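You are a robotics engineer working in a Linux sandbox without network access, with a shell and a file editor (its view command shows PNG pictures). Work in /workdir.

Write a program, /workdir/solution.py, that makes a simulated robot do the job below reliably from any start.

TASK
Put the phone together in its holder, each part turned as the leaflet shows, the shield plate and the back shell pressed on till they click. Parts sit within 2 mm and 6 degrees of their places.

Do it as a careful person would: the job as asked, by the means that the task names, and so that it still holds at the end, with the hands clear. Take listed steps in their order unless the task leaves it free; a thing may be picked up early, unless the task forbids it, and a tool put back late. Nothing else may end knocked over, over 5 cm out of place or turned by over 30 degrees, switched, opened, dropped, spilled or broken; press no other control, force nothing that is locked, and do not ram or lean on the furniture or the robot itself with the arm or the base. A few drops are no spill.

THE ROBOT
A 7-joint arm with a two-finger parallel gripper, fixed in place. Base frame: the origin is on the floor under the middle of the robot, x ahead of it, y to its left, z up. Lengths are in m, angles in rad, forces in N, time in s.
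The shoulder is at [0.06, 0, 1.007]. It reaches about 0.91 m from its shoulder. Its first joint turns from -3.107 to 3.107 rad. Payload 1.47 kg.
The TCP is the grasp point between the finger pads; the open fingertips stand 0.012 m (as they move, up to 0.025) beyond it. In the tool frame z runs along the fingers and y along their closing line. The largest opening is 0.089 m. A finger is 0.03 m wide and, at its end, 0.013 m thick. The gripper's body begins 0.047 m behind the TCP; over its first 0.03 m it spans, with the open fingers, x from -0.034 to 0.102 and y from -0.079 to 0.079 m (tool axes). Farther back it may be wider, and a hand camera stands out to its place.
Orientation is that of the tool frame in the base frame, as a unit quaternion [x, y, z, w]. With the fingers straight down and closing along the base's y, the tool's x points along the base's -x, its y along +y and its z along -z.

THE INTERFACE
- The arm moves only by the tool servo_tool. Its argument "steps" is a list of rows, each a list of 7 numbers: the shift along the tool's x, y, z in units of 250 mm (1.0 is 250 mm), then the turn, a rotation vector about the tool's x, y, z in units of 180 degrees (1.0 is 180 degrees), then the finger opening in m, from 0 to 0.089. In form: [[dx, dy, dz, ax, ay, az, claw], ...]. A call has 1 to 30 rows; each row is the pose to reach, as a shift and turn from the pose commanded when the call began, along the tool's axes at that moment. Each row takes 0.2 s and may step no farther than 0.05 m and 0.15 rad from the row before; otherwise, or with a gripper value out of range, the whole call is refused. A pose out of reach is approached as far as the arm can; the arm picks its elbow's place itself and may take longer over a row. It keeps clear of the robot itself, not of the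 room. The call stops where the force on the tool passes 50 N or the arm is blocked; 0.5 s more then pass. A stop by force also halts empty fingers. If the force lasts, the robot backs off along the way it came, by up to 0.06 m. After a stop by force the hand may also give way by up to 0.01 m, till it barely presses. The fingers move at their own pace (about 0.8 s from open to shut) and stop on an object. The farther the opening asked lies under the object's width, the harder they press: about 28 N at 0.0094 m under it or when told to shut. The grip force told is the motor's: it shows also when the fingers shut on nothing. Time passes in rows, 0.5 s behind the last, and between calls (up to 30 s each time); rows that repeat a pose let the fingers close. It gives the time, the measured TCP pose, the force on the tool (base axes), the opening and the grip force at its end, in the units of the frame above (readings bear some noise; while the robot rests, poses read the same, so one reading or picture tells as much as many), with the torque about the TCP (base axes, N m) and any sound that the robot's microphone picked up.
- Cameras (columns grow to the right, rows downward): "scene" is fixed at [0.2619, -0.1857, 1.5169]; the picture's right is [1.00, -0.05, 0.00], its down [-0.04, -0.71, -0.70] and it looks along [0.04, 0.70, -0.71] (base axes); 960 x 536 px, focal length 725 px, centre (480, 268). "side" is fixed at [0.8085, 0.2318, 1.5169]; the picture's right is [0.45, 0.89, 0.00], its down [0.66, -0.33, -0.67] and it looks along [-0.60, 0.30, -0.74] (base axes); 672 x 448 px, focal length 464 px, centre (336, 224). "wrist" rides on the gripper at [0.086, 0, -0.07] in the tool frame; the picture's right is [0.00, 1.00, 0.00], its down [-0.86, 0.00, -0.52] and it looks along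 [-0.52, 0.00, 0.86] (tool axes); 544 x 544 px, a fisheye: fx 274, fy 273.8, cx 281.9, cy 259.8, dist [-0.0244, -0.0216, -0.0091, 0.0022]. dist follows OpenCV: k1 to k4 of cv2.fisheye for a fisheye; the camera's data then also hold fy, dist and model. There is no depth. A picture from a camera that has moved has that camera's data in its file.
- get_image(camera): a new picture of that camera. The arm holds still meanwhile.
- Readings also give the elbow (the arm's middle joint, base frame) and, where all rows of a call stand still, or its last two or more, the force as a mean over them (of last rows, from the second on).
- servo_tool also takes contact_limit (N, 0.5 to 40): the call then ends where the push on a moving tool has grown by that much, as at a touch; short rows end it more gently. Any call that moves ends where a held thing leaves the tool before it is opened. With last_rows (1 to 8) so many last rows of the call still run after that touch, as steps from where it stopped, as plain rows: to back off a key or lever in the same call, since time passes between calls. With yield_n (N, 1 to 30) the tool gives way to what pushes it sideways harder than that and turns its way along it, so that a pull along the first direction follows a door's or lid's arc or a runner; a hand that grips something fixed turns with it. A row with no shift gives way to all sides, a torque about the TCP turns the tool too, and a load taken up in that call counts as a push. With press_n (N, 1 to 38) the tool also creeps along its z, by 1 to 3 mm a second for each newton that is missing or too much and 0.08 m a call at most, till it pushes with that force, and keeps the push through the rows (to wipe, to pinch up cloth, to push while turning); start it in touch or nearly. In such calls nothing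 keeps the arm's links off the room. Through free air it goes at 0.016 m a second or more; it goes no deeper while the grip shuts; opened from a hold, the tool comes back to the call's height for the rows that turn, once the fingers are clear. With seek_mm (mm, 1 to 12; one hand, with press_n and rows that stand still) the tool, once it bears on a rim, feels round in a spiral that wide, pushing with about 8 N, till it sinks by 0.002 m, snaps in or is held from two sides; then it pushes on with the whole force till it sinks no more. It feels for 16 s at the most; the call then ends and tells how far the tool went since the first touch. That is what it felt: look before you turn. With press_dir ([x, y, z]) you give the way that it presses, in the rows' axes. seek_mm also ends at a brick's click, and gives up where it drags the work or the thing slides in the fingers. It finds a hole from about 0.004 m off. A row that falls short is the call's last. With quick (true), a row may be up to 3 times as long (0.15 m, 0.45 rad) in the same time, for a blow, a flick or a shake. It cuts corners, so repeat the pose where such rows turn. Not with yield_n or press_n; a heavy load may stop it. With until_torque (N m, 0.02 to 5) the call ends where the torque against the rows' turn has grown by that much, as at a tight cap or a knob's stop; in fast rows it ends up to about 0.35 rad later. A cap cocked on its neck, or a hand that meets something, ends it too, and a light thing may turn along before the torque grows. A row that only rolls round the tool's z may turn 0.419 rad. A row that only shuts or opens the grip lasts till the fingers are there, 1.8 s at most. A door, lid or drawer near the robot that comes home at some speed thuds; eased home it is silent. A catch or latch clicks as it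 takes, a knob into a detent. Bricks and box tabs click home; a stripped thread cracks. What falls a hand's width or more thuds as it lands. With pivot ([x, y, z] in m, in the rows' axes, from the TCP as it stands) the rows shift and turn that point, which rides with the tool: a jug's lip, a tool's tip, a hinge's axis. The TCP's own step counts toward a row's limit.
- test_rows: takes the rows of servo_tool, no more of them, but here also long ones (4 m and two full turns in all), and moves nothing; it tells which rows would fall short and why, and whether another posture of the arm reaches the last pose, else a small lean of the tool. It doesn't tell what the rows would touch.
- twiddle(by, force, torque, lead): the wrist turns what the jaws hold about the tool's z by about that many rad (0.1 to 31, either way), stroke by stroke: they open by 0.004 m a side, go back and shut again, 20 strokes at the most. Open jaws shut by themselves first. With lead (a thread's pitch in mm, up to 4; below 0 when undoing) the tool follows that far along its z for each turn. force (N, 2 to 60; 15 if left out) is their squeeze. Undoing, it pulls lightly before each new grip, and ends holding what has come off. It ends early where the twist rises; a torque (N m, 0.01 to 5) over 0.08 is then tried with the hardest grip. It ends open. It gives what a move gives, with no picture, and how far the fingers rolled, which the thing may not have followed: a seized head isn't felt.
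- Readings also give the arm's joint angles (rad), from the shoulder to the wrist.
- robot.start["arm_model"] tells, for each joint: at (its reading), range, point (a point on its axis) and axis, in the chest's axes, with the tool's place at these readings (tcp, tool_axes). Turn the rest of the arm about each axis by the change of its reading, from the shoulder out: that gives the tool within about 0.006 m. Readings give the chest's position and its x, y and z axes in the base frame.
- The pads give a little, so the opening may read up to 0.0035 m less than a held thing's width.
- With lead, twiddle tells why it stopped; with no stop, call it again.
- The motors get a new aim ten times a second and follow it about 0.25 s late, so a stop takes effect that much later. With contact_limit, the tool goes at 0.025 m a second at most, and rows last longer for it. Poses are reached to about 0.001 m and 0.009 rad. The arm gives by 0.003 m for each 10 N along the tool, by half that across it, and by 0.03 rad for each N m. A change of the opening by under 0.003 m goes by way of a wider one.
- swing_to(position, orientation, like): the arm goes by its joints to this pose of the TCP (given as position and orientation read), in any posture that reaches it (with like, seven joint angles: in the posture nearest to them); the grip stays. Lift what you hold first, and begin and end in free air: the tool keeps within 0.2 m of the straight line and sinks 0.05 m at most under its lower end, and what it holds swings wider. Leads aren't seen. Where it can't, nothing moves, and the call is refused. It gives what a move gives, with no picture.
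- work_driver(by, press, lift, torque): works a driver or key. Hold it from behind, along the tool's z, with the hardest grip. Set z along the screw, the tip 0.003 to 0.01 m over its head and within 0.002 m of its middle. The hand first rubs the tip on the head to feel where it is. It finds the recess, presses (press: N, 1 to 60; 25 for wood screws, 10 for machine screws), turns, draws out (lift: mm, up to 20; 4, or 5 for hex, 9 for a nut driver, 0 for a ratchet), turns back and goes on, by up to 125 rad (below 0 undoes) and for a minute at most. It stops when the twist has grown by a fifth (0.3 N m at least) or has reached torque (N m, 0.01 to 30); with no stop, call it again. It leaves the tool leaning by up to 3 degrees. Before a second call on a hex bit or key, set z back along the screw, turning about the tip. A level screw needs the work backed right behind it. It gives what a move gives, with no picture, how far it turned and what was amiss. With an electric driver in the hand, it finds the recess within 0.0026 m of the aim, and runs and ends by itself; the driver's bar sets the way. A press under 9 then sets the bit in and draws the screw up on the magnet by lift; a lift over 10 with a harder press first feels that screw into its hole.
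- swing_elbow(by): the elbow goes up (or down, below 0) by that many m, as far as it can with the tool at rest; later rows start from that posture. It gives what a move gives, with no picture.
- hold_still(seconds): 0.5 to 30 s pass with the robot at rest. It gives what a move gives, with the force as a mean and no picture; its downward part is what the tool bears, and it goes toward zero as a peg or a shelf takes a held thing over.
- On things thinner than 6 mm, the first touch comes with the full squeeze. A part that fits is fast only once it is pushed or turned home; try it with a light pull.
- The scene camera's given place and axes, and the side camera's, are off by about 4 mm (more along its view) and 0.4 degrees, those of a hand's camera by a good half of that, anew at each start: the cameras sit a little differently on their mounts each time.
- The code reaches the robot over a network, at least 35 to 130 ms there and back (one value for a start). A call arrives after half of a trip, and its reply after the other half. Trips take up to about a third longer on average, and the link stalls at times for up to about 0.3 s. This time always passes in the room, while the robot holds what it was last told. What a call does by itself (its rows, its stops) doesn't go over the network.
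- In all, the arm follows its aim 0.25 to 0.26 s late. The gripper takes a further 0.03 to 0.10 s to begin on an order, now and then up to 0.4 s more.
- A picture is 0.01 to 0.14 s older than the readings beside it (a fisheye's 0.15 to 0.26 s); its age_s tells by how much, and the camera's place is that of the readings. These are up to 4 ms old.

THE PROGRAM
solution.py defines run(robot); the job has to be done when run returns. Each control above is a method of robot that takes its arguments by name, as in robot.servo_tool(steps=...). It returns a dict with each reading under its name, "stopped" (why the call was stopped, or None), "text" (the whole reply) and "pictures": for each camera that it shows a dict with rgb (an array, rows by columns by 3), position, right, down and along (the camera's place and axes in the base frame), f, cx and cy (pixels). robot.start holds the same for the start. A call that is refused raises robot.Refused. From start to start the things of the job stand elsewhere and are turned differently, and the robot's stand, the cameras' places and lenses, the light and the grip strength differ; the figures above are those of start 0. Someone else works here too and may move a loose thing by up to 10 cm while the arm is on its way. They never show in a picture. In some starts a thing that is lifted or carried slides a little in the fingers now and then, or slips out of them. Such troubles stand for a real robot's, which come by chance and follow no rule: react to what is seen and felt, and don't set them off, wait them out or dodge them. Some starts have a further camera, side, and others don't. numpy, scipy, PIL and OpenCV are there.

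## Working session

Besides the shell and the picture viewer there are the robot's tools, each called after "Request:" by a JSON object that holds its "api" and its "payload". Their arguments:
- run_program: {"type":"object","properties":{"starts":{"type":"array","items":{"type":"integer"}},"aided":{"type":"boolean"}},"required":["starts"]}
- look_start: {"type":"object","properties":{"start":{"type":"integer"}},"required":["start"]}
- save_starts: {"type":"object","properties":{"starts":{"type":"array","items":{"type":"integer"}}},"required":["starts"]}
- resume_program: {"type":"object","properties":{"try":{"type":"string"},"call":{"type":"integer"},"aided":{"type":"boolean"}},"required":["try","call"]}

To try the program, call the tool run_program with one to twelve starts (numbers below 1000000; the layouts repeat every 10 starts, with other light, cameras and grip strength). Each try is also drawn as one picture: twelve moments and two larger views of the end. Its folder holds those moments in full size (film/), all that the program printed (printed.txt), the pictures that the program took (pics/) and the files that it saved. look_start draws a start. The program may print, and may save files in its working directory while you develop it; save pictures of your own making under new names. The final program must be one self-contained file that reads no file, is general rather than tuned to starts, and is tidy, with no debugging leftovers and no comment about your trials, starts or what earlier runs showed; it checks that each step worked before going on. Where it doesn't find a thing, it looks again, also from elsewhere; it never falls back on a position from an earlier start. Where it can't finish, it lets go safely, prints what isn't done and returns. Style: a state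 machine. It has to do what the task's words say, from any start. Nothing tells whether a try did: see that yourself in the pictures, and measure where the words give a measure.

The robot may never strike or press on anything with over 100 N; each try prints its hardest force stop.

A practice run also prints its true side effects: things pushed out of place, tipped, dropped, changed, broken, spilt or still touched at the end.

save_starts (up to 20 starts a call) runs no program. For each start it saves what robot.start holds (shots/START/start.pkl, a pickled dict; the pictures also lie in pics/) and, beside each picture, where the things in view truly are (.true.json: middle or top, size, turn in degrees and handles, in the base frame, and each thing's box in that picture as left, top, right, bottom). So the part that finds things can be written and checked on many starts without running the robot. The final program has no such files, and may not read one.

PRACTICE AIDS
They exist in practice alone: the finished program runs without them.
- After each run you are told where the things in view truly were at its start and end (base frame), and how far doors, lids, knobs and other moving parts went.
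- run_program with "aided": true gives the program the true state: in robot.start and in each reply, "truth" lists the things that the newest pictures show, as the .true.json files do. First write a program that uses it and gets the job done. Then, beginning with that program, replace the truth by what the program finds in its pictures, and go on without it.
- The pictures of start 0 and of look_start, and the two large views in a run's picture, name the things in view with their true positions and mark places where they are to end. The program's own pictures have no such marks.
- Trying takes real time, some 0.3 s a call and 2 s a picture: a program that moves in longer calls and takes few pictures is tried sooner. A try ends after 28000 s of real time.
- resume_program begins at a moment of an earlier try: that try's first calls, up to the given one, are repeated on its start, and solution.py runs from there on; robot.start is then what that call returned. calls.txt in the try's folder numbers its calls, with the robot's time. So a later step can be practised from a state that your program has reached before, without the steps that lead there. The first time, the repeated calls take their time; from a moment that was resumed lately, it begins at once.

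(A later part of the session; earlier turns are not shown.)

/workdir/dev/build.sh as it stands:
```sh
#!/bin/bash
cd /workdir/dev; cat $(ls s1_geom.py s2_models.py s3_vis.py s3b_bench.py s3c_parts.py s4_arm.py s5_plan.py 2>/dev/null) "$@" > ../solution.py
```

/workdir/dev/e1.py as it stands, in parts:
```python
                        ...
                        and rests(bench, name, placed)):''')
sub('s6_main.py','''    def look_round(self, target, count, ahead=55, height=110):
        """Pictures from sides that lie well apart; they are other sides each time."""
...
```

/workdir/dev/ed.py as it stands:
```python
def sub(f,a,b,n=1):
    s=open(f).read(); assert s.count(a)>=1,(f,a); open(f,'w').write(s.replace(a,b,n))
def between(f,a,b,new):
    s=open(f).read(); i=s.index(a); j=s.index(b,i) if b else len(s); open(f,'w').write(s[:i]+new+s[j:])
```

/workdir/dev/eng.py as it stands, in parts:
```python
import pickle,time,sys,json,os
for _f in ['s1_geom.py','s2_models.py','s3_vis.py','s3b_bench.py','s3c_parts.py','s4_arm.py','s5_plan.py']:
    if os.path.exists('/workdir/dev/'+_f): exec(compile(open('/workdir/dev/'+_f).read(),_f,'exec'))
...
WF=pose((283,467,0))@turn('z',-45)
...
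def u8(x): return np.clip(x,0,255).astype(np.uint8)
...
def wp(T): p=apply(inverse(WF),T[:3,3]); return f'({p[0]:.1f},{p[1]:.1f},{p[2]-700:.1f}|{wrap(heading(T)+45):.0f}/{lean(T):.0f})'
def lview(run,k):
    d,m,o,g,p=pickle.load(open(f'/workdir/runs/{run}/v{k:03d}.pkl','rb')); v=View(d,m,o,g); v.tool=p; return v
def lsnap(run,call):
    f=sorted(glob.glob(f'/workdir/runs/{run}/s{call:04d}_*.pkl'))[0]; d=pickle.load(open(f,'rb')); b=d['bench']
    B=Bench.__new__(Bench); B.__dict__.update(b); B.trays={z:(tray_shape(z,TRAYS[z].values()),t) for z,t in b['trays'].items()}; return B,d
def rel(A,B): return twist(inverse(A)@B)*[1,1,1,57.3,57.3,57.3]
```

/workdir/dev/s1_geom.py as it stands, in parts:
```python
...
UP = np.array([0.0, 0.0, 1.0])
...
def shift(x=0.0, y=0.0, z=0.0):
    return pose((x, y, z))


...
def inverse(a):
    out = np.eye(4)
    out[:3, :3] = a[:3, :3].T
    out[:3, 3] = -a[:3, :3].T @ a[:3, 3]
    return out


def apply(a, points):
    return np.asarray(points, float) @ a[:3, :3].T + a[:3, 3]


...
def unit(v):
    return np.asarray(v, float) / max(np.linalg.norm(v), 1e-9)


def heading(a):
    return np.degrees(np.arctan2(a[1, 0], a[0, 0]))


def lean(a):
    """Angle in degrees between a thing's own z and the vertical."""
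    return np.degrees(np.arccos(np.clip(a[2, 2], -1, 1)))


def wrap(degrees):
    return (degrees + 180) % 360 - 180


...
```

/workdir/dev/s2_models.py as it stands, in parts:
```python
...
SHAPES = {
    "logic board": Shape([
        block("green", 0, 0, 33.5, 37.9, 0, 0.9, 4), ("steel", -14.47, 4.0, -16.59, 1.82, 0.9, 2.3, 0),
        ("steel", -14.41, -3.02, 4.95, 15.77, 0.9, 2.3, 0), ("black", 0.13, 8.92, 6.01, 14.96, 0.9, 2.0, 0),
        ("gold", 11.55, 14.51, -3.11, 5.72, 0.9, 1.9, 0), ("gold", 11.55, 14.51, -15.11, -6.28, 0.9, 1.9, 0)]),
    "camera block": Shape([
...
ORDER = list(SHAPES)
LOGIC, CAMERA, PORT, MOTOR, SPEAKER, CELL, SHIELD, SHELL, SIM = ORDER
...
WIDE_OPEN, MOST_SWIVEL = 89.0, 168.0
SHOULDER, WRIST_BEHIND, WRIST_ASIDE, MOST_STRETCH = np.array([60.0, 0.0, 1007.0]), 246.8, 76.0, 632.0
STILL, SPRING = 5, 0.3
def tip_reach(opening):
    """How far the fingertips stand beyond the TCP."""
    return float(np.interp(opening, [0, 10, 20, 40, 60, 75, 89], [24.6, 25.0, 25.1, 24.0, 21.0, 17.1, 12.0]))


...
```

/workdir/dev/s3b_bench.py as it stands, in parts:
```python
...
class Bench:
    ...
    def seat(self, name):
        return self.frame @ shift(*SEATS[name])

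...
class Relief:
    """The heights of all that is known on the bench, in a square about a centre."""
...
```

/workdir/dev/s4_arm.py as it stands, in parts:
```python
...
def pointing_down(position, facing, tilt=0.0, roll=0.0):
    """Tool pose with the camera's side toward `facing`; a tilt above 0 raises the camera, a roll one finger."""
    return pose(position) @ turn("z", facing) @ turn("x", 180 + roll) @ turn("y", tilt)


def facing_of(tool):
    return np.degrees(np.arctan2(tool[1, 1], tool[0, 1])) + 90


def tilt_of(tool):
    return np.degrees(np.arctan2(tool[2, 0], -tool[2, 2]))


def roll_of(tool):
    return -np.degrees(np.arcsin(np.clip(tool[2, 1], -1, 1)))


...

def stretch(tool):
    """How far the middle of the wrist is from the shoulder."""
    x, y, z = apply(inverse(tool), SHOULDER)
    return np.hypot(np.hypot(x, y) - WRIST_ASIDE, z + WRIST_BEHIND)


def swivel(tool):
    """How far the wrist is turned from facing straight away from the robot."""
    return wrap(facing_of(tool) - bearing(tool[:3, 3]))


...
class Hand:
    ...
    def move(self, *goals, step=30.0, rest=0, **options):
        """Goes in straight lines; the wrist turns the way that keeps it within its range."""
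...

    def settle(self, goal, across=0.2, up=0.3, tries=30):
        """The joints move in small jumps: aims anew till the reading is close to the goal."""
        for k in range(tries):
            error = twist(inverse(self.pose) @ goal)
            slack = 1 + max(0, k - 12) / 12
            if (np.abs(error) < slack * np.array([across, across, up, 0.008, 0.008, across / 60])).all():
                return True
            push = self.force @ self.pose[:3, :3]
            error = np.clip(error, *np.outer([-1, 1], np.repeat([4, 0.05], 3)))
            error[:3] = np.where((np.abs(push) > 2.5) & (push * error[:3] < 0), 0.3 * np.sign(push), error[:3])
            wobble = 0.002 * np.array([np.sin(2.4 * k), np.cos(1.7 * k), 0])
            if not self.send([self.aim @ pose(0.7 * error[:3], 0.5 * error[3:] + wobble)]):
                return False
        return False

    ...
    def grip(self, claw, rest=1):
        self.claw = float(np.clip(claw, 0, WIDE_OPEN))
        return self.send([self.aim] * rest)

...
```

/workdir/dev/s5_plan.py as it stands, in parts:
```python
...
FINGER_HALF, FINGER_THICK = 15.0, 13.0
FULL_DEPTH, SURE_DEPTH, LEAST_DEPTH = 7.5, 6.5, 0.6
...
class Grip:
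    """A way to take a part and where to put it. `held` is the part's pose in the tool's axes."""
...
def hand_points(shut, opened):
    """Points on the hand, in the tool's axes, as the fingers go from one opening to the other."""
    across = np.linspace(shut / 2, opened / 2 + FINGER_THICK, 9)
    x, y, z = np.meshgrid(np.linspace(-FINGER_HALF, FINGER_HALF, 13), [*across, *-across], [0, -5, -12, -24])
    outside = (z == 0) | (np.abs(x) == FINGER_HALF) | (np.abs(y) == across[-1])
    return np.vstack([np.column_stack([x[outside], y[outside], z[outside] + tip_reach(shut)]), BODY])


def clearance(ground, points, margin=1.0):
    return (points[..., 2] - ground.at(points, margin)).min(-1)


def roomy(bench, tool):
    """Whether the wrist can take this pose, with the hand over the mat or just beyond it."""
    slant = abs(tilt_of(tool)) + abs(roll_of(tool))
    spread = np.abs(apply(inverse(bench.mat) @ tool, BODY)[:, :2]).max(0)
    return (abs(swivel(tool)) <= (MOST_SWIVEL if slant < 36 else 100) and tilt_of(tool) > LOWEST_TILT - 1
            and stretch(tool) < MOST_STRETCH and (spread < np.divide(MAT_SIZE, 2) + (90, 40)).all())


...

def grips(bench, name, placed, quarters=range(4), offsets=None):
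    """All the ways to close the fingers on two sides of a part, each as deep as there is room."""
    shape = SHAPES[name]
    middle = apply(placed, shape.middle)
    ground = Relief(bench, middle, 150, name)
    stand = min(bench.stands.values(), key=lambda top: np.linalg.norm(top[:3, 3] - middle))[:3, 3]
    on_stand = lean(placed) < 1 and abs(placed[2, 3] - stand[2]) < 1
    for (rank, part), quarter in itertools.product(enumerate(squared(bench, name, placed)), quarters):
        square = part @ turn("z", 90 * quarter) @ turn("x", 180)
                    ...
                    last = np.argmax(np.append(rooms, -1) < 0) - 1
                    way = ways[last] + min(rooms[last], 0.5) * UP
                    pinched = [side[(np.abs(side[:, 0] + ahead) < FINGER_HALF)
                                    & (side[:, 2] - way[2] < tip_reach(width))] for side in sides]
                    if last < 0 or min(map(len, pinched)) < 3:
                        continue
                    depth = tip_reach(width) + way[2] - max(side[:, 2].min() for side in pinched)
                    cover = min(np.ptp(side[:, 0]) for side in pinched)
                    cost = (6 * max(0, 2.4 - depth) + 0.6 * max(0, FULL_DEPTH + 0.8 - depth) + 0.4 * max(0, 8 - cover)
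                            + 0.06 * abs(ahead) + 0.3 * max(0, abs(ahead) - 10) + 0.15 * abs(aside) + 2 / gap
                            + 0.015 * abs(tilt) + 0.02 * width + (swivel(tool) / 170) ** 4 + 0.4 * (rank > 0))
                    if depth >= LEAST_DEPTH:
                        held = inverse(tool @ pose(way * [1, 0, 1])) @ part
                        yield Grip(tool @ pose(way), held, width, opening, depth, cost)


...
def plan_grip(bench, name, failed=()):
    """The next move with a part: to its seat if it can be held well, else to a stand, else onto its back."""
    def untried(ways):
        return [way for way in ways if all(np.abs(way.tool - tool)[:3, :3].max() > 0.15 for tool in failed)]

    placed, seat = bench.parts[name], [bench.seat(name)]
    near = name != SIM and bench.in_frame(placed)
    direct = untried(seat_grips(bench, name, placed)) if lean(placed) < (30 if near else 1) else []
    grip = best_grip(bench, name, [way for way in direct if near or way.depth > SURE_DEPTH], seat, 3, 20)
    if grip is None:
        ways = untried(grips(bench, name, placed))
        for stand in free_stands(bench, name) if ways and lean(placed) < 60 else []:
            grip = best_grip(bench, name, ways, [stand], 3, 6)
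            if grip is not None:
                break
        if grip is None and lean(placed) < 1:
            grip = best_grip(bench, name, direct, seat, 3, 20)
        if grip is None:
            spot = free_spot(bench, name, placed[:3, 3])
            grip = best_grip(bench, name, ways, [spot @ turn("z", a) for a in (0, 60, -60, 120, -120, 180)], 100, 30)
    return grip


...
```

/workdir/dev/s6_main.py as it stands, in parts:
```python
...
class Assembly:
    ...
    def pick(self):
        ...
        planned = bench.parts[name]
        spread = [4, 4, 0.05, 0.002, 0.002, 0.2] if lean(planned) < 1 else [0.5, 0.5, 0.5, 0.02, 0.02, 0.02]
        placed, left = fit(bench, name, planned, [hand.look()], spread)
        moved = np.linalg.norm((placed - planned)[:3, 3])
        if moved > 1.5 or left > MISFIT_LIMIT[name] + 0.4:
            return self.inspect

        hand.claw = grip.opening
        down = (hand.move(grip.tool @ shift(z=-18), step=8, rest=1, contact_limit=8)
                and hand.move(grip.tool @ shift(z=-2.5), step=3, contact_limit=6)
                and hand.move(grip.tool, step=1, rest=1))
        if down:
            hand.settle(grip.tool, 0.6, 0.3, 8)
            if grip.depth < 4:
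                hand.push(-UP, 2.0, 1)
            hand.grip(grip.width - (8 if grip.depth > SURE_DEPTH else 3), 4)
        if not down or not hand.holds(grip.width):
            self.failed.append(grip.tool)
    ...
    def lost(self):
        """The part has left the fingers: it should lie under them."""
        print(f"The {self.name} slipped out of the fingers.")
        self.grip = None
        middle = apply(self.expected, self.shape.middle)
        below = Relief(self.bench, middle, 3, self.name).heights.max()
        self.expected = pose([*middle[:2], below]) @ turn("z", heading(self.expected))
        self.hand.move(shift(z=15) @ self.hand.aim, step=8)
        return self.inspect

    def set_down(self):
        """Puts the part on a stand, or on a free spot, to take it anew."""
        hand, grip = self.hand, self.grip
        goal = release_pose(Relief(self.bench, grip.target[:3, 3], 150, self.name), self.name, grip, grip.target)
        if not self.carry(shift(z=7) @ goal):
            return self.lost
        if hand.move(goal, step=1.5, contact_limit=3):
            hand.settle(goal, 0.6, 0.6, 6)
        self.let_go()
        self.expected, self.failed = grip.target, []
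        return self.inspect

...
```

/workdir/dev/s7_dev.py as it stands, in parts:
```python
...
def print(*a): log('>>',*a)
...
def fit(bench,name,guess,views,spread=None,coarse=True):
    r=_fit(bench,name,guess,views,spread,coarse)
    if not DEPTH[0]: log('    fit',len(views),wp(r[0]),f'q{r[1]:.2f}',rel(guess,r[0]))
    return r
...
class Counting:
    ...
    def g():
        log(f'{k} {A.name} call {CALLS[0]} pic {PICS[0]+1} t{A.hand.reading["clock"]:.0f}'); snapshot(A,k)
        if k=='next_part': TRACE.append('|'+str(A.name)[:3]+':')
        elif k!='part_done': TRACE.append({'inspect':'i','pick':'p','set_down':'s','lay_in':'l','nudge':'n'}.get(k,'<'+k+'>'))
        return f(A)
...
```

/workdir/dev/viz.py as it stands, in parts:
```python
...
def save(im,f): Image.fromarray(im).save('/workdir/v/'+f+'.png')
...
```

```bash
cd /workdir/dev; export OMP_NUM_THREADS=1; grep -n "grip\|fit" ../runs/041_start3/log.txt | tail -12 | cut -c1-120; python3 -c "
from eng import *
import glob
n=len(glob.glob('/workdir/runs/041_start3/v*.pkl')); print(n)
B,d=lsnap('041_start3',int(sorted(glob.glob('/workdir/runs/041_start3/s*_pick.pkl'))[0].split('/s0')[-1][:3]))
v=lview('041_start3',n-6); P=WF@shift(0,-110,B.level+12); P[:3,3]=apply(v.tool,[-15,0,22.5])
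Q,q=fit(B,SHIELD,P,[v],[5,5,5,.1,.2,.1]); print(rel(P,Q),q)
Image.fromarray(u8(v.rgb)).save('/workdir/v/thin.png')"
```

```text
33:    fit 2 (-1.6,-99.0,41.8|-2/0) q0.27 [-0.8   7.09 -0.4  -0.29 -0.32 -0.75]
38:    grip 44.3 -> 45.2 1.0N tip 742.9 [ 1.5 -0.4  6.3]
39:    grip 60.3 -> 60.9 0.1N tip 756.3 [-0.1 -0.5  0.1]
40:    fit 2 (-1.1,-94.1,39.9|0/10) q0.94 [ 0.31  4.92 -2.38  9.68 -1.41  1.78]
44:    grip 49.3 -> 51.8 7.3N tip 746.2 [ 1.  -0.4  3.5]
45:    grip 60.3 -> 61.0 0.0N tip 748.7 [ 0.   0.3 -1. ]
46:    fit 2 (-2.5,-90.5,42.1|-2/1) q0.25 [-0.91  0.1  -0.14 -0.44 -0.27  0.1 ]
50:    grip 44.3 -> 50.6 23.4N tip 746.4 [-0.3 -1.   9.8]
52:    grip 60.3 -> 60.0 0.1N tip 750.4 [-0.5 -0.2  0.1]
53:    fit 2 (-2.8,-93.1,41.9|-2/1) q0.25 [-0.16 -2.53 -0.36 -0.66 -0.33  0.23]
63:    grip 44.3 -> 47.0 14.9N tip 742.4 [-4.5 -9.7 32.2]
65:    grip 60.3 -> 61.0 0.0N tip 746.6 [ 1.  -0.8 -0.1]
36
[-1.41 -0.31  1.43 -1.13  0.35 -2.18] 0.5275118580989491
```

View /workdir/v/thin.png

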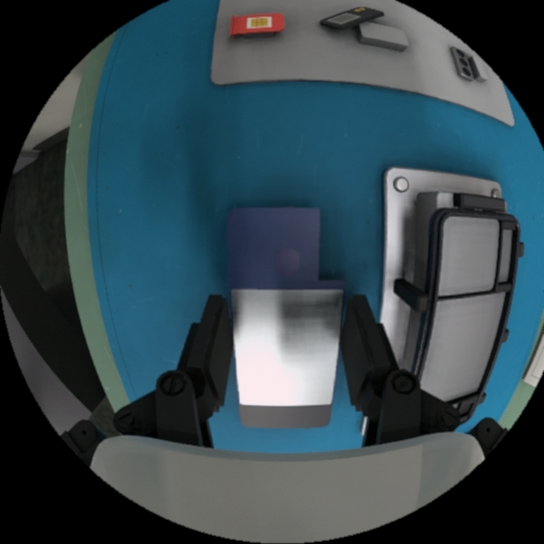

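```bash
cd /workdir/dev; export OMP_NUM_THREADS=1; cat > e2.py <<'E'
from ed import *
sub('s2_models.py','''SHOULDER, WRIST_BEHIND, WRIST_ASIDE, MOST_STRETCH = np.array([60.0, 0.0, 1007.0]), 246.8, 76.0, 632.0''',
'''SHOULDER, WRIST_BEHIND, WRIST_ASIDE = np.array([60.0, 0.0, 1007.0]), 246.8, 76.0
UPPER_ARM, FOREARM, FOREARM_KINK = 297.6, 351.1, 12.75''')
between('s4_arm.py','def stretch(tool)','def swivel','''def in_reach(tool):
    """Whether the arm takes this pose with both its elbow and its wrist still bent."""
    x, y, _ = apply(inverse(tool), SHOULDER)
    wrist = apply(tool, WRIST_ASIDE * unit([x, y, 0]) - WRIST_BEHIND * UP) - SHOULDER
    stretch = np.linalg.norm(wrist)
    if not 150 < stretch < UPPER_ARM + FOREARM - 17:
        return False
    dip = np.arccos((stretch ** 2 + FOREARM ** 2 - UPPER_ARM ** 2) / (2 * stretch * FOREARM)) - np.arcsin(wrist[2] / stretch)
    tool_dip = np.arctan2(-tool[2, 2], tool[:3, 2] @ unit(wrist * [1, 1, 0]))
    return np.degrees(tool_dip - dip) > FOREARM_KINK + 10


''')
sub('s5_plan.py','and stretch(tool) < MOST_STRETCH and','and in_reach(tool) and')
sub('s5_plan.py','''                    cost = (6 * max(0, 2.4 - depth) + 0.6 * max(0, FULL_DEPTH + 0.8 - depth) + 0.4 * max(0, 8 - cover)
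                            + 0.06 * abs(ahead) + 0.3 * max(0, abs(ahead) - 10) + 0.15 * abs(aside) + 2 / gap
                            + 0.015 * abs(tilt) + 0.02 * width + (swivel(tool) / 170) ** 4 + 0.4 * (rank > 0))
''','''                    cost = (grip_cost(tool, width, depth, gap) + 0.4 * max(0, 8 - cover) + 0.06 * abs(ahead)
                            + 0.3 * max(0, abs(ahead) - 10) + 0.15 * abs(aside) + 0.4 * (rank > 0))
''')
sub('s5_plan.py','''def grips(bench''','''def grip_cost(tool, width, depth, gap):
    return (6 * max(0, 2.4 - depth) + 0.6 * max(0, FULL_DEPTH + 0.8 - depth) + 2 / gap + 0.02 * width
            + 0.015 * abs(tilt_of(tool)) + (swivel(tool) / 170) ** 4)


def corner_grips(bench, name, placed):
    """Ways to pinch a thin part that lies flat with the fingers' corners, where the pads reach lowest."""
    shape = SHAPES[name]
    under = apply(placed, shape.middle * [1, 1, 0])
    ground = Relief(bench, under, 150, name)
    depth = min(shape.high[2] + 0.8, 2.4)
    for quarter, tilt, gap in itertools.product(range(4), (-20, 20), (3.5, 1.5)):
        width = shape.size[1 - quarter % 2]
        tool = (pointing_down(under, heading(placed) + 90 * quarter, tilt)
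                @ shift(FINGER_HALF * np.sign(tilt), 0, -tip_reach(width)))
        if (width < WIDE_OPEN - 10 and roomy(bench, tool)
                and clearance(ground, apply(tool, hand_points(width, width + 2 * gap))) > -0.3):
            yield Grip(tool, inverse(tool) @ placed, width, width + 2 * gap, depth, grip_cost(tool, width, depth, gap) + 1.5)


def grips(bench''')
sub('s5_plan.py','''        ways = untried(grips(bench, name, placed))
''','''        ways = untried([*grips(bench, name, placed), *(corner_grips(bench, name, placed) if lean(placed) < 1 else [])])
''')
sub('s6_main.py','''        print(f"The {self.name} slipped out of the fingers.")
        self.grip = None
''','''        print(f"The {self.name} slipped out of the fingers.")
        if self.grip.depth < SURE_DEPTH:
            self.failed.append(self.grip.tool)
        self.grip = None
''')
E
python3 e2.py; cat > t_plan.py <<'E'
from eng import *
def show(B,name,failed=()):
    t=time.time(); g=plan_grip(B,name,failed)
    print(name,wp(B.parts[name]),g and f'f{wrap(facing_of(g.tool)+45):.0f} t{tilt_of(g.tool):.0f} r{roll_of(g.tool):.0f} a{apply(g.held,SHAPES[name].middle)[0]:.0f} w{g.width:.0f} d{g.depth:.1f} o{g.opening-g.width:.0f} c{g.cost:.1f}> {wp(g.target)}',f'{time.time()-t:.1f}s'); return g
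if __name__=='__main__':
  for s in (110,111,2,113,114,115,6,117,118,119):
    run=f'037_start{s}'; f=sorted(glob.glob(f'/workdir/runs/{run}/s*_next_part.pkl'))[0]; B,d=lsnap(run,int(f.split('/s0')[-1][:3])); print(s)
    for name in ORDER:
        if name in B.parts:
            if B.parts[name][2,3]<753 or lean(B.parts[name])>1: show(B,name)
            B.parts[name]=B.seat(name)
E
python3 t_plan.py; grep -n -A60 "^next_part sim" ../runs/037_start118/log.txt | grep -E "plan|grip|STOP|fit|locate" | cut -c1-150 | head -24
```

```text
110
logic board (-234.9,36.5,52.2|-4/25) f177 t15 r2 a-2 w38 d6.9 o7 c2.5> (-249.4,39.7,53.8|0/0) 3.5s
camera block (-162.9,29.8,50.7|-0/90) f-90 t-10 r-1 a-10 w26 d7.1 o7 c3.8> (-203.9,22.7,44.8|-60/0) 4.0s
coin motor (-197.6,-70.0,44.8|-133/0) f90 t0 r-0 a0 w10 d3.5 o7 c3.7> (-249.0,-100.3,53.8|0/0) 1.6s
loudspeaker (-176.0,-19.2,50.7|-21/37) f159 t-5 r0 a-4 w38 d10.5 o7 c1.6> (-164.2,-33.0,53.8|0/0) 1.7s
sim carrier (-182.5,-110.5,44.8|2/0) f-178 t20 r-0 a-15 w27 d2.4 o7 c6.5> (-164.0,-100.0,53.8|0/0) 0.6s
111
camera block (-205.2,-21.7,45.3|2/9) f92 t0 r-0 a-0 w26 d5.8 o3 c3.4> (-164.1,39.4,54.1|-0/0) 3.7s
coin motor (-207.3,-74.0,45.7|93/19) f177 t0 r-0 a-0 w10 d5.2 o7 c2.6> (-249.7,-100.2,54.1|-0/0) 3.0s
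sim carrier (-155.2,-95.5,50.4|7/38) f-171 t5 r3 a0 w27 d7.2 o7 c1.9> (-164.7,-100.6,54.1|-0/0) 2.4s
2
camera block (-203.6,-11.2,44.7|-28/0) f152 t0 r-0 a0 w11 d5.2 o7 c2.7> (-164.8,39.2,53.7|0/0) 1.0s
coin motor (-210.9,-55.7,45.0|-180/20) f178 t0 r-0 a0 w10 d5.0 o7 c2.8> (-249.8,-100.8,53.7|0/0) 2.8s
sim carrier (-214.9,-104.9,44.7|-3/0) f87 t20 r-0 a-15 w17 d2.4 o7 c6.3> (-164.8,-100.8,53.7|0/0) 0.6s
113
logic board (-228.7,29.2,50.8|-18/20) f162 t10 r-0 a0 w38 d6.5 o7 c2.6> (-249.9,39.3,53.6|0/0) 3.6s
camera block (-164.7,25.6,44.6|-4/0) f86 t0 r-0 a0 w26 d5.2 o7 c2.9> (-164.9,39.4,53.6|0/0) 1.0s
coin motor (-236.7,-82.6,44.6|9/0) f90 t0 r-0 a-2 w10 d3.5 o7 c3.8> (-249.7,-100.7,53.6|0/0) 1.3s
loudspeaker (-176.3,-48.4,50.3|38/35) f-142 t0 r-0 a2 w38 d12.4 o7 c1.5> (-164.8,-33.6,53.6|0/0) 2.1s
114
camera block (-202.5,36.6,44.6|-11/0) f169 t0 r-0 a0 w11 d5.2 o7 c2.7> (-165.1,-100.9,53.6|0/0) 2.5s
coin motor (-166.0,33.4,48.6|36/67) f-96 t0 r-0 a-14 w10 d9.5 o7 c4.8> (-198.6,23.5,44.6|-120/0) 1.4s
loudspeaker (-178.9,-20.5,49.1|-2/30) f178 t0 r0 a-10 w38 d9.6 o7 c1.9> (-165.3,-33.9,53.6|0/0) 3.1s
sim carrier (-212.5,-73.3,44.6|-4/0) f86 t20 r-0 a-15 w17 d2.4 o7 c6.3> (-165.1,-100.9,53.6|0/0) 0.6s
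115
logic board (-236.4,38.8,52.6|2/28) f-179 t20 r-1 a-8 w38 d8.7 o7 c2.1> (-249.5,39.5,53.5|-0/0) 4.0s
camera block (-162.7,10.9,44.5|6/0) f-174 t0 r-0 a0 w11 d5.2 o7 c2.7> (-164.5,39.4,53.5|-0/0) 1.1s
coin motor (-210.6,-80.6,44.5|-119/0) f-180 t0 r-0 a0 w10 d3.5 o7 c3.7> (-249.6,-100.5,53.5|-0/0) 1.7s
loudspeaker (-178.3,-33.2,49.4|-0/32) f180 t-5 r0 a-2 w38 d9.4 o7 c1.5> (-164.6,-33.6,53.5|-0/0) 2.1s
6
camera block (-208.0,-15.5,44.6|9/0) f-171 t0 r-0 a0 w11 d5.2 o7 c2.7> (-164.9,-34.0,53.6|-0/0) 1.2s
loudspeaker (-182.5,35.5,49.1|5/28) f-176 t-5 r0 a0 w38 d8.4 o7 c1.4> (-164.9,-34.0,53.6|-0/0) 3.5s
sim carrier (-212.9,-75.1,44.6|-7/0) f83 t20 r-0 a-15 w17 d2.4 o7 c6.3> (-165.0,-101.0,53.6|-0/0) 0.7s
117
camera block (-199.9,27.0,44.5|3/0) f-177 t0 r-0 a0 w11 d5.2 o7 c2.7> (-164.5,38.8,53.5|-0/0) 1.0s
coin motor (-244.5,-92.0,44.5|-12/0) f-120 t0 r-0 a8 w10 d3.5 o7 c4.7> (-249.6,-101.1,53.5|-0/0) 1.5s
sim carrier (-205.6,-84.1,44.5|-18/0) f72 t20 r-0 a-15 w17 d2.4 o7 c6.3> (-164.6,-101.2,53.5|-0/0) 0.6s
118
camera block (-204.4,12.9,44.9|-22/0) f158 t0 r-0 a0 w11 d5.2 o7 c2.7> (-164.9,39.3,53.9|0/0) 1.2s
coin motor (-242.8,-74.6,44.9|56/0) f-180 t0 r-0 a0 w10 d3.5 o7 c3.7> (-249.6,-100.9,53.9|0/0) 1.7s
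sim carrier (-183.1,-95.9,44.9|18/0) f-162 t20 r-0 a-15 w27 d2.4 o7 c6.5> (-164.6,-100.7,53.9|0/0) 0.6s
119
logic board (-224.0,28.3,49.1|1/16) f-179 t5 r-1 a4 w38 d5.7 o7 c3.2> (-249.4,40.0,53.5|-0/0) 4.4s
camera block (-159.9,52.4,44.5|-2/0) f88 t0 r-0 a-8 w26 d5.2 o7 c3.4> (-164.4,40.0,53.5|-0/0) 0.9s
coin motor (-206.2,-40.9,44.5|10/0) f90 t0 r-0 a0 w10 d3.5 o7 c3.7> (-249.5,-100.0,53.5|-0/0) 1.2s
sim carrier (-210.1,-87.5,44.5|21/0) f111 t20 r-0 a-15 w17 d2.4 o7 c6.2> (-164.5,-100.0,53.5|-0/0) 0.5s
204-    fit 2 (-181.9,-96.7,41.1|25/10) q1.88 [ 0.95 -1.2  -3.72  5.94  8.45  6.84]
205-    locate sim carrier (-189.0,-37.9,45.5|0/2)
207-    plan f-180 t0 r-0 a0 d1.2 o7 > (-164.6,-100.7,53.9|0/0)
208-    fit 1 (-188.6,-37.8,44.9|1/0) q0.22 [ 0.46  0.09  0.   -0.   -0.01  0.67]
211-    grip 24.0 -> 25.6 4.7N tip 745.3 [-3.1 -0.5  6.7]
213-    STOP stopped in row 2: the held thing left the tool; the commanded pose is now the measured one (-187.2,-37.9,73.1|-180/180) [-0.5 -0.4  0.2]
217-    fit 2 (-187.4,-35.7,45.5|1/2) q0.16 [-0.28  2.25  0.61 -2.   -0.21  0.91]
219-    plan f-179 t0 r-0 a0 d1.2 o7 > (-164.6,-100.7,53.9|0/0)
220-    fit 1 (-186.8,-35.3,44.9|2/0) q0.22 [ 0.62  0.34  0.   -0.   -0.01  0.63]
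223-    grip 24.0 -> 25.7 4.5N tip 745.4 [-0.2 -1.   4.8]
225-    STOP stopped in row 2: the held thing left the tool; the commanded pose is now the measured one (-186.1,-36.2,78.9|-179/180) [ 0.9 -0.2  0.3]
229-    fit 2 (-186.5,-34.5,45.2|2/2) q0.17 [-0.72  1.75  0.36 -1.66 -0.53  1.17]
231-    plan f-178 t0 r-0 a-2 d1.2 o7 > (-164.6,-100.7,53.9|0/0)
232-    fit 1 (-186.3,-34.4,44.9|2/0) q0.22 [ 0.21  0.12  0.   -0.   -0.01  0.29]
235-    grip 24.0 -> 25.6 4.1N tip 745.4 [-1.4 -0.1  4.9]
237-    STOP stopped in row 2: the held thing left the tool; the commanded pose is now the measured one (-187.8,-35.4,80.6|-178/180) [ 0.  -0.1  0.1]
241-    fit 2 (-186.2,-34.2,45.1|2/2) q0.17 [ 0.37  1.09  0.21 -2.03 -0.16  0.36]
243-    plan f-178 t0 r-0 a-4 d1.2 o7 > (-164.6,-100.7,53.9|0/0)
244-    fit 1 (-185.7,-33.8,44.9|3/0) q0.21 [ 0.51  0.35  0.   -0.01 -0.02  0.84]
247-    grip 24.0 -> 25.6 4.0N tip 745.2 [-1.8 -0.4  3.8]
249-    STOP stopped in row 2: the held thing left the tool; the commanded pose is now the measured one (-190.6,-35.1,78.5|-178/180) [0.  0.6 0. ]
253-    fit 2 (-186.1,-33.0,45.1|2/2) q0.17 [-0.02  1.75  0.29 -1.93 -0.29  0.21]
255-    plan f-178 t0 r-0 a-4 d1.2 o7 > (-164.6,-100.7,53.9|0/0)
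256-    fit 1 (-185.6,-32.7,44.9|3/0) q0.24 [ 0.47  0.33  0.01 -0.01 -0.03  0.42]
```

```bash
cd /workdir/dev; cat > e3.py <<'E'
from ed import *
sub('s4_arm.py','''    def settle(self''','''    def approach(self, goal, limit, **options):
        """Moves unless it meets something. It goes on after a stop that leaves no push behind."""
        return (self.move(goal, contact_limit=limit, **options)
                or np.linalg.norm(self.force) < 2 and self.move(goal, contact_limit=limit, **options))

    def settle(self''')
sub('s6_main.py','''(hand.move(grip.tool @ shift(z=-18), step=8, rest=1, contact_limit=8)
                and hand.move(grip.tool @ shift(z=-2.5), step=3, contact_limit=6)''','''(hand.approach(grip.tool @ shift(z=-18), 8, step=8, rest=1)
                and hand.approach(grip.tool @ shift(z=-2.5), 6, step=3)''')
sub('s6_main.py','hand.move(goal, step=1.5, contact_limit=3)','hand.approach(goal, 3, step=1.5)')
E
python3 e3.py; ./build.sh s6_main.py; cp ../solution.py ../final_candidate_1.py; ./build.sh s6_main.py s7_dev.py
```

```text
(no output)
```

Request:
{"api": "run_program", "payload": {"starts": [120,121,122,123,124,125,126,127,128,129]}}

```text
start 120: the program ran to its end; ended at 1019 s after 620 calls; force stops 0; side effects: none; picture: runs/042_start120/film.png
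truly, at the start (base frame, m): logic board middle [0.143, 0.658, 0.753], turned -49.0 degrees; camera block middle [0.187, 0.601, 0.751], turned -46.0 degrees; port board middle [0.086, 0.616, 0.755], turned -34.0 degrees; coin motor middle [0.094, 0.557, 0.747], turned -21.0 degrees; small loudspeaker middle [0.144, 0.578, 0.752], turned -66.0 degrees; pouch cell middle [0.341, 0.236, 0.756], turned -45.0 degrees; sim carrier middle [0.075, 0.518, 0.746], turned -43.0 degrees; shield plate middle [0.41, 0.303, 0.755], turned -44.0 degrees; back shell middle [0.471, 0.366, 0.756], turned -45.0 degrees; empty phone frame middle [0.283, 0.467, 0.772], turned -45.0 degrees
truly, at the end (base frame, m): logic board middle [0.246, 0.494, 0.774], turned -45.0 degrees; camera block middle [0.266, 0.512, 0.774], turned -44.0 degrees; port board middle [0.315, 0.425, 0.772], turned -45.0 degrees; small loudspeaker middle [0.315, 0.425, 0.774], turned -44.0 degrees; pouch cell middle [0.288, 0.462, 0.773], turned -45.0 degrees; sim carrier middle [0.238, 0.487, 0.771], turned -45.0 degrees; shield plate middle [0.283, 0.467, 0.776], turned -45.0 degrees; back shell middle [0.283, 0.467, 0.776], turned -45.0 degrees; empty phone frame middle [0.283, 0.467, 0.772], turned -45.0 degrees; leaflet middle [0.418, 0.727, 0.873], turned -59.0 degrees
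<find_bench><calibrate><survey>|log:ipsipli|cam:ipsipsiplini|por:ipli|coi:ipsipli|lou:ipsipli|pou:ipli|shi:iplin*Si|bac:iplini|sim:ipsip<insert><push_home>|Non:<finish> OK [] cpu 114

start 121: the program ran to its end; ended at 935 s after 577 calls; force stops 0; side effects: none; picture: runs/042_start121/film.png
truly, at the start (base frame, m): logic board middle [0.133, 0.666, 0.755], turned -43.0 degrees; camera block middle [0.123, 0.597, 0.748], turned -43.0 degrees; port board middle [0.083, 0.62, 0.755], turned -45.0 degrees; coin motor middle [0.083, 0.562, 0.747], turned -69.0 degrees; small loudspeaker middle [0.143, 0.56, 0.755], turned -45.0 degrees; pouch cell middle [0.337, 0.235, 0.756], turned -44.0 degrees; sim carrier middle [0.106, 0.509, 0.751], turned -37.0 degrees; shield plate middle [0.411, 0.297, 0.755], turned -56.0 degrees; back shell middle [0.472, 0.366, 0.756], turned -45.0 degrees
truly, at the end (base frame, m): logic board middle [0.246, 0.494, 0.774], turned -45.0 degrees; port board middle [0.314, 0.425, 0.772], turned -46.0 degrees; small loudspeaker middle [0.315, 0.425, 0.774], turned -46.0 degrees; pouch cell middle [0.287, 0.462, 0.773], turned -45.0 degrees; sim carrier middle [0.238, 0.487, 0.771], turned -45.0 degrees; shield plate middle [0.283, 0.467, 0.776], turned -45.0 degrees; back shell middle [0.283, 0.467, 0.776], turned -45.0 degrees; empty phone frame middle [0.283, 0.467, 0.772], turned -45.0 degrees; leaflet middle [0.458, 0.656, 0.873], turned -47.0 degrees
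<find_bench><calibrate><calibrate><survey>|log:ipli|cam:ipsipli|por:iplini|coi:ipsiplini|lou:ipli|pou:ipli|shi:iplin*Si|bac:iplin*Si|sim:ipsip<insert><push_home>|Non:<finish> OK [] cpu 96

start 122: the program ran to its end; ended at 899 s after 585 calls; force stops 0; side effects: none; picture: runs/042_start122/film.png
truly, at the start (base frame, m): logic board middle [0.134, 0.672, 0.755], turned -45.0 degrees; camera block middle [0.131, 0.603, 0.748], turned -73.0 degrees; port board middle [0.082, 0.62, 0.755], turned -45.0 degrees; coin motor middle [0.094, 0.578, 0.747], turned -44.0 degrees; small loudspeaker middle [0.143, 0.56, 0.755], turned -45.0 degrees; pouch cell middle [0.346, 0.234, 0.756], turned -48.0 degrees; sim carrier middle [0.057, 0.545, 0.746], turned -47.0 degrees; shield plate middle [0.403, 0.307, 0.755], turned -53.0 degrees; back shell middle [0.473, 0.359, 0.756], turned -45.0 degrees; empty phone frame middle [0.283, 0.467, 0.772], turned -45.0 degrees
truly, at the end (base frame, m): logic board middle [0.246, 0.494, 0.774], turned -45.0 degrees; camera block middle [0.266, 0.513, 0.774], turned -46.0 degrees; port board middle [0.315, 0.425, 0.772], turned -44.0 degrees; coin motor middle [0.333, 0.444, 0.774], turned -21.0 degrees; small loudspeaker middle [0.314, 0.425, 0.774], turned -44.0 degrees; pouch cell middle [0.288, 0.462, 0.773], turned -45.0 degrees; sim carrier middle [0.237, 0.487, 0.771], turned -45.0 degrees; shield plate middle [0.283, 0.467, 0.776], turned -45.0 degrees; back shell middle [0.283, 0.467, 0.776], turned -45.0 degrees; empty phone frame middle [0.283, 0.467, 0.772], turned -45.0 degrees; leaflet middle [0.396, 0.708, 0.873], turned -47.0 degrees
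<find_bench><calibrate><survey>|log:ipli|cam:ipsipli|por:ipli|coi:ipsipli|lou:ipli|pou:ipli|shi:iplin*Si|bac:ipiplin*Si|sim:ipsip<insert><push_home>|Non:<finish> OK [] cpu 77

start 123: the program ran to its end; ended at 948 s after 633 calls; force stops 0; side effects: none; picture: runs/042_start123/film.png
truly, at the start (base frame, m): logic board middle [0.142, 0.649, 0.752], turned -64.0 degrees; camera block middle [0.185, 0.601, 0.748], turned -49.0 degrees; port board middle [0.082, 0.62, 0.755], turned -45.0 degrees; coin motor middle [0.057, 0.576, 0.747], turned -46.0 degrees; small loudspeaker middle [0.123, 0.558, 0.751], turned -7.0 degrees; pouch cell middle [0.343, 0.23, 0.756], turned -50.0 degrees; sim carrier middle [0.095, 0.512, 0.755], turned -45.0 degrees; shield plate middle [0.405, 0.299, 0.755], turned -45.0 degrees; back shell middle [0.471, 0.366, 0.756], turned -45.0 degrees; empty phone frame middle [0.283, 0.467, 0.772], turned -45.0 degrees
truly, at the end (base frame, m): logic board middle [0.246, 0.494, 0.774], turned -45.0 degrees; camera block middle [0.266, 0.513, 0.774], turned -45.0 degrees; port board middle [0.315, 0.425, 0.772], turned -44.0 degrees; small loudspeaker middle [0.314, 0.425, 0.774], turned -45.0 degrees; pouch cell middle [0.287, 0.462, 0.773], turned -45.0 degrees; sim carrier middle [0.238, 0.487, 0.771], turned -45.0 degrees; shield plate middle [0.283, 0.467, 0.776], turned -45.0 degrees; back shell middle [0.283, 0.467, 0.776], turned -45.0 degrees; empty phone frame middle [0.283, 0.467, 0.772], turned -45.0 degrees; leaflet middle [0.396, 0.731, 0.873], turned -54.0 degrees
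<find_bench><calibrate><survey>|log:ipsipli|cam:ipsipli|por:ipli|coi:ipsiplini|lou:ipsipli|pou:ipli|shi:iplin*Si|bac:iplini|sim:ip<insert><push_home>|Non:<finish> OK [] cpu 107

start 124: the program ran to its end; ended at 927 s after 577 calls; force stops 0; side effects: none; picture: runs/042_start124/film.png
truly, at the start (base frame, m): logic board middle [0.134, 0.672, 0.755], turned -45.0 degrees; camera block middle [0.166, 0.636, 0.748], turned -56.0 degrees; port board middle [0.082, 0.62, 0.755], turned -45.0 degrees; coin motor middle [0.188, 0.607, 0.75], turned -41.0 degrees; small loudspeaker middle [0.142, 0.58, 0.751], turned -47.0 degrees; pouch cell middle [0.342, 0.229, 0.756], turned -51.0 degrees; sim carrier middle [0.081, 0.566, 0.746], turned -49.0 degrees; shield plate middle [0.405, 0.313, 0.755], turned -47.0 degrees; back shell middle [0.471, 0.366, 0.756], turned -45.0 degrees; empty phone frame middle [0.283, 0.467, 0.772], turned -45.0 degrees; leaflet middle [0.432, 0.662, 0.873], turned -41.0 degrees
truly, at the end (base frame, m): logic board middle [0.245, 0.494, 0.774], turned -45.0 degrees; camera block middle [0.265, 0.513, 0.774], turned -44.0 degrees; port board middle [0.314, 0.425, 0.772], turned -45.0 degrees; small loudspeaker middle [0.314, 0.425, 0.774], turned -45.0 degrees; pouch cell middle [0.287, 0.462, 0.773], turned -45.0 degrees; sim carrier middle [0.103, 0.473, 0.745], turned 26.0 degrees; shield plate middle [0.282, 0.467, 0.776], turned -45.0 degrees; back shell middle [0.282, 0.467, 0.776], turned -45.0 degrees; empty phone frame middle [0.282, 0.467, 0.772], turned -45.0 degrees; leaflet middle [0.432, 0.662, 0.873], turned -41.0 degrees
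Traceback (most recent call last):
  File "solution.py", line 1755, in run
    try: A.run()
         ~~~~~^^
  File "solution.py", line 1299, in run
    state = state()
  File "solution.py", line 1745, in g
    return f(A)
  File "solution.py", line 1398, in inspect
    placed = locate(bench, name, views, centre, 45, lenient=False)
TypeError: locate() got an unexpected keyword argument 'lenient'

<find_bench><calibrate><survey>|log:ipli|cam:ipsipli|por:ipli|coi:ipsipsipli|lou:ipsipli|pou:ipli|shi:iplin*Si|bac:iplini|sim:ip<back_off>ips<lost>i LEFT ['sim carrier'] cpu 99

start 125: the program ran to its end; ended at 876 s after 567 calls; force stops 0; side effects: none; picture: runs/042_start125/film.png
truly, at the start (base frame, m): logic board middle [0.144, 0.661, 0.754], turned -44.0 degrees; camera block middle [0.176, 0.59, 0.748], turned -39.0 degrees; port board middle [0.081, 0.618, 0.755], turned -40.0 degrees; coin motor middle [0.077, 0.559, 0.747], turned -68.0 degrees; small loudspeaker middle [0.133, 0.57, 0.751], turned -45.0 degrees; pouch cell middle [0.342, 0.235, 0.756], turned -45.0 degrees; sim carrier middle [0.095, 0.512, 0.755], turned -45.0 degrees; shield plate middle [0.402, 0.293, 0.755], turned -42.0 degrees; back shell middle [0.469, 0.37, 0.756], turned -46.0 degrees; empty phone frame middle [0.283, 0.467, 0.772], turned -45.0 degrees; leaflet middle [0.488, 0.664, 0.873], turned -37.0 degrees
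truly, at the end (base frame, m): logic board middle [0.246, 0.494, 0.774], turned -44.0 degrees; port board middle [0.315, 0.425, 0.772], turned -45.0 degrees; pouch cell middle [0.288, 0.462, 0.773], turned -45.0 degrees; shield plate middle [0.283, 0.467, 0.776], turned -45.0 degrees; back shell middle [0.283, 0.467, 0.776], turned -45.0 degrees; empty phone frame middle [0.283, 0.467, 0.772], turned -45.0 degrees; leaflet middle [0.488, 0.664, 0.873], turned -37.0 degrees
<find_bench><calibrate><survey>|log:ipsipli|cam:ipsipli|por:ipli|coi:ipsipli|lou:ipsipli|pou:ipli|shi:iplin*Si|bac:iplin*Si|sim:ip<insert><push_home>|Non:<finish> OK [] cpu 101

start 126: the program ran to its end; ended at 443 s after 248 calls; force stops 0; side effects: none; picture: runs/042_start126/film.png
truly, at the start (base frame, m): logic board middle [0.134, 0.672, 0.755], turned -45.0 degrees; camera block middle [0.125, 0.603, 0.748], turned -36.0 degrees; port board middle [0.083, 0.62, 0.755], turned -45.0 degrees; coin motor middle [0.035, 0.573, 0.756], turned -45.0 degrees; small loudspeaker middle [0.179, 0.621, 0.751], turned -41.0 degrees; pouch cell middle [0.34, 0.242, 0.756], turned -42.0 degrees; sim carrier middle [0.08, 0.564, 0.746], turned -52.0 degrees; shield plate middle [0.416, 0.297, 0.755], turned -43.0 degrees; back shell middle [0.472, 0.366, 0.756], turned -45.0 degrees; empty phone frame middle [0.283, 0.467, 0.772], turned -45.0 degrees
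truly, at the end (base frame, m): logic board middle [0.245, 0.494, 0.774], turned -45.0 degrees; camera block middle [0.265, 0.513, 0.774], turned -45.0 degrees; port board middle [0.314, 0.425, 0.772], turned -44.0 degrees; coin motor middle [0.333, 0.444, 0.774], turned -37.0 degrees; small loudspeaker middle [0.162, 0.641, 0.746], turned -43.0 degrees; pouch cell middle [0.34, 0.242, 0.756], turned -42.0 degrees; sim carrier middle [0.08, 0.564, 0.746], turned -52.0 degrees; shield plate middle [0.416, 0.297, 0.755], turned -43.0 degrees; back shell middle [0.472, 0.366, 0.756], turned -45.0 degrees; empty phone frame middle [0.283, 0.467, 0.772], turned -45.0 degrees; leaflet middle [0.449, 0.666, 0.873], turned -46.0 degrees; black box file middle [0.226, 0.99, 0.92], turned -45.0 degrees
Traceback (most recent call last):
  File "solution.py", line 1755, in run
    try: A.run()
         ~~~~~^^
  File "solution.py", line 1299, in run
    state = state()
  File "solution.py", line 1745, in g
    return f(A)
  File "solution.py", line 1398, in inspect
    placed = locate(bench, name, views, centre, 45, lenient=False)
TypeError: locate() got an unexpected keyword argument 'lenient'

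<find_bench><calibrate><survey>|log:ipli|cam:ipsiplini|por:ipli|coi:ipli|lou:i LEFT ['loudspeaker'] cpu 64

start 127: the program ran to its end; ended at 968 s after 654 calls; force stops 0; side effects: none; picture: runs/042_start127/film.png
truly, at the start (base frame, m): logic board middle [0.125, 0.664, 0.755], turned -39.0 degrees; camera block middle [0.161, 0.627, 0.748], turned -42.0 degrees; port board middle [0.082, 0.62, 0.755], turned -45.0 degrees; coin motor middle [0.046, 0.575, 0.747], turned -52.0 degrees; small loudspeaker middle [0.144, 0.56, 0.755], turned -41.0 degrees; pouch cell middle [0.341, 0.236, 0.756], turned -45.0 degrees; sim carrier middle [0.078, 0.553, 0.746], turned -63.0 degrees; shield plate middle [0.401, 0.299, 0.755], turned -38.0 degrees; back shell middle [0.471, 0.366, 0.756], turned -45.0 degrees; empty phone frame middle [0.283, 0.467, 0.772], turned -45.0 degrees
truly, at the end (base frame, m): logic board middle [0.246, 0.494, 0.774], turned -45.0 degrees; camera block middle [0.266, 0.513, 0.774], turned -45.0 degrees; port board middle [0.315, 0.425, 0.772], turned -45.0 degrees; small loudspeaker middle [0.315, 0.425, 0.774], turned -45.0 degrees; pouch cell middle [0.288, 0.462, 0.773], turned -45.0 degrees; sim carrier middle [0.238, 0.487, 0.771], turned -45.0 degrees; shield plate middle [0.283, 0.467, 0.776], turned -45.0 degrees; back shell middle [0.283, 0.467, 0.776], turned -45.0 degrees; empty phone frame middle [0.283, 0.467, 0.772], turned -45.0 degrees; leaflet middle [0.417, 0.695, 0.873], turned -52.0 degrees
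<find_bench><calibrate><survey>|log:iplini|cam:ipsipli|por:ipli|coi:ipsiplini|lou:ipli|pou:ipli|shi:iplin*Si|bac:iplin*Si|sim:ip<back_off>ip<back_off>ipsip<insert><push_home>|Non:<finish> OK [] cpu 81

start 128: the program ran to its end; ended at 852 s after 596 calls; force stops 0; side effects: none; picture: runs/042_start128/film.png
truly, at the start (base frame, m): logic board middle [0.126, 0.668, 0.755], turned -50.0 degrees; camera block middle [0.148, 0.621, 0.748], turned -67.0 degrees; port board middle [0.084, 0.619, 0.755], turned -45.0 degrees; coin motor middle [0.059, 0.586, 0.747], turned -37.0 degrees; small loudspeaker middle [0.146, 0.554, 0.755], turned -50.0 degrees; pouch cell middle [0.346, 0.233, 0.756], turned -50.0 degrees; sim carrier middle [0.086, 0.529, 0.746], turned -27.0 degrees; shield plate middle [0.414, 0.304, 0.755], turned -46.0 degrees; back shell middle [0.464, 0.372, 0.756], turned -44.0 degrees; empty phone frame middle [0.283, 0.467, 0.772], turned -45.0 degrees
truly, at the end (base frame, m): logic board middle [0.246, 0.494, 0.774], turned -45.0 degrees; camera block middle [0.266, 0.513, 0.774], turned -43.0 degrees; port board middle [0.315, 0.425, 0.772], turned -45.0 degrees; small loudspeaker middle [0.315, 0.425, 0.774], turned -45.0 degrees; pouch cell middle [0.288, 0.462, 0.773], turned -45.0 degrees; sim carrier middle [0.238, 0.487, 0.771], turned -45.0 degrees; shield plate middle [0.283, 0.467, 0.776], turned -45.0 degrees; back shell middle [0.283, 0.467, 0.776], turned -45.0 degrees; empty phone frame middle [0.283, 0.467, 0.772], turned -45.0 degrees; leaflet middle [0.486, 0.68, 0.873], turned -41.0 degrees
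<find_bench><calibrate><survey>|log:ipli|cam:ipsipli|por:ipli|coi:ipsipli|lou:ipli|pou:ipli|shi:iplin*Si|bac:iplin*Si|sim:ipsip<insert><push_home>|Non:<finish> OK [] cpu 75

start 129: the program ran to its end; ended at 1027 s after 696 calls; force stops 0; side effects: none; picture: runs/042_start129/film.png
truly, at the start (base frame, m): logic board middle [0.145, 0.645, 0.751], turned -44.0 degrees; camera block middle [0.207, 0.617, 0.748], turned -47.0 degrees; port board middle [0.078, 0.616, 0.755], turned -46.0 degrees; coin motor middle [0.109, 0.584, 0.747], turned -41.0 degrees; small loudspeaker middle [0.143, 0.561, 0.755], turned -34.0 degrees; pouch cell middle [0.347, 0.235, 0.756], turned -40.0 degrees; sim carrier middle [0.073, 0.554, 0.746], turned -24.0 degrees; shield plate middle [0.407, 0.306, 0.755], turned -47.0 degrees; back shell middle [0.471, 0.366, 0.756], turned -45.0 degrees; empty phone frame middle [0.283, 0.467, 0.772], turned -45.0 degrees
truly, at the end (base frame, m): logic board middle [0.246, 0.494, 0.774], turned -44.0 degrees; camera block middle [0.266, 0.512, 0.774], turned -45.0 degrees; port board middle [0.315, 0.425, 0.772], turned -45.0 degrees; coin motor middle [0.334, 0.444, 0.774], turned -33.0 degrees; small loudspeaker middle [0.315, 0.425, 0.774], turned -45.0 degrees; pouch cell middle [0.288, 0.462, 0.773], turned -45.0 degrees; sim carrier middle [0.238, 0.486, 0.771], turned -45.0 degrees; shield plate middle [0.283, 0.467, 0.776], turned -45.0 degrees; back shell middle [0.283, 0.467, 0.776], turned -45.0 degrees; empty phone frame middle [0.283, 0.467, 0.772], turned -45.0 degrees; leaflet middle [0.425, 0.673, 0.873], turned -49.0 degrees
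<find_bench><calibrate><survey>|log:ipsipli|cam:ipsipli|por:ipli|coi:ipsipli|lou:ipli|pou:ipli|shi:iplin*Si|bac:iplin*Si|sim:ip<back_off>ip<back_off>ips<lost>ipsip<insert><push_home>|Non:<finish> OK [] cpu 94
```

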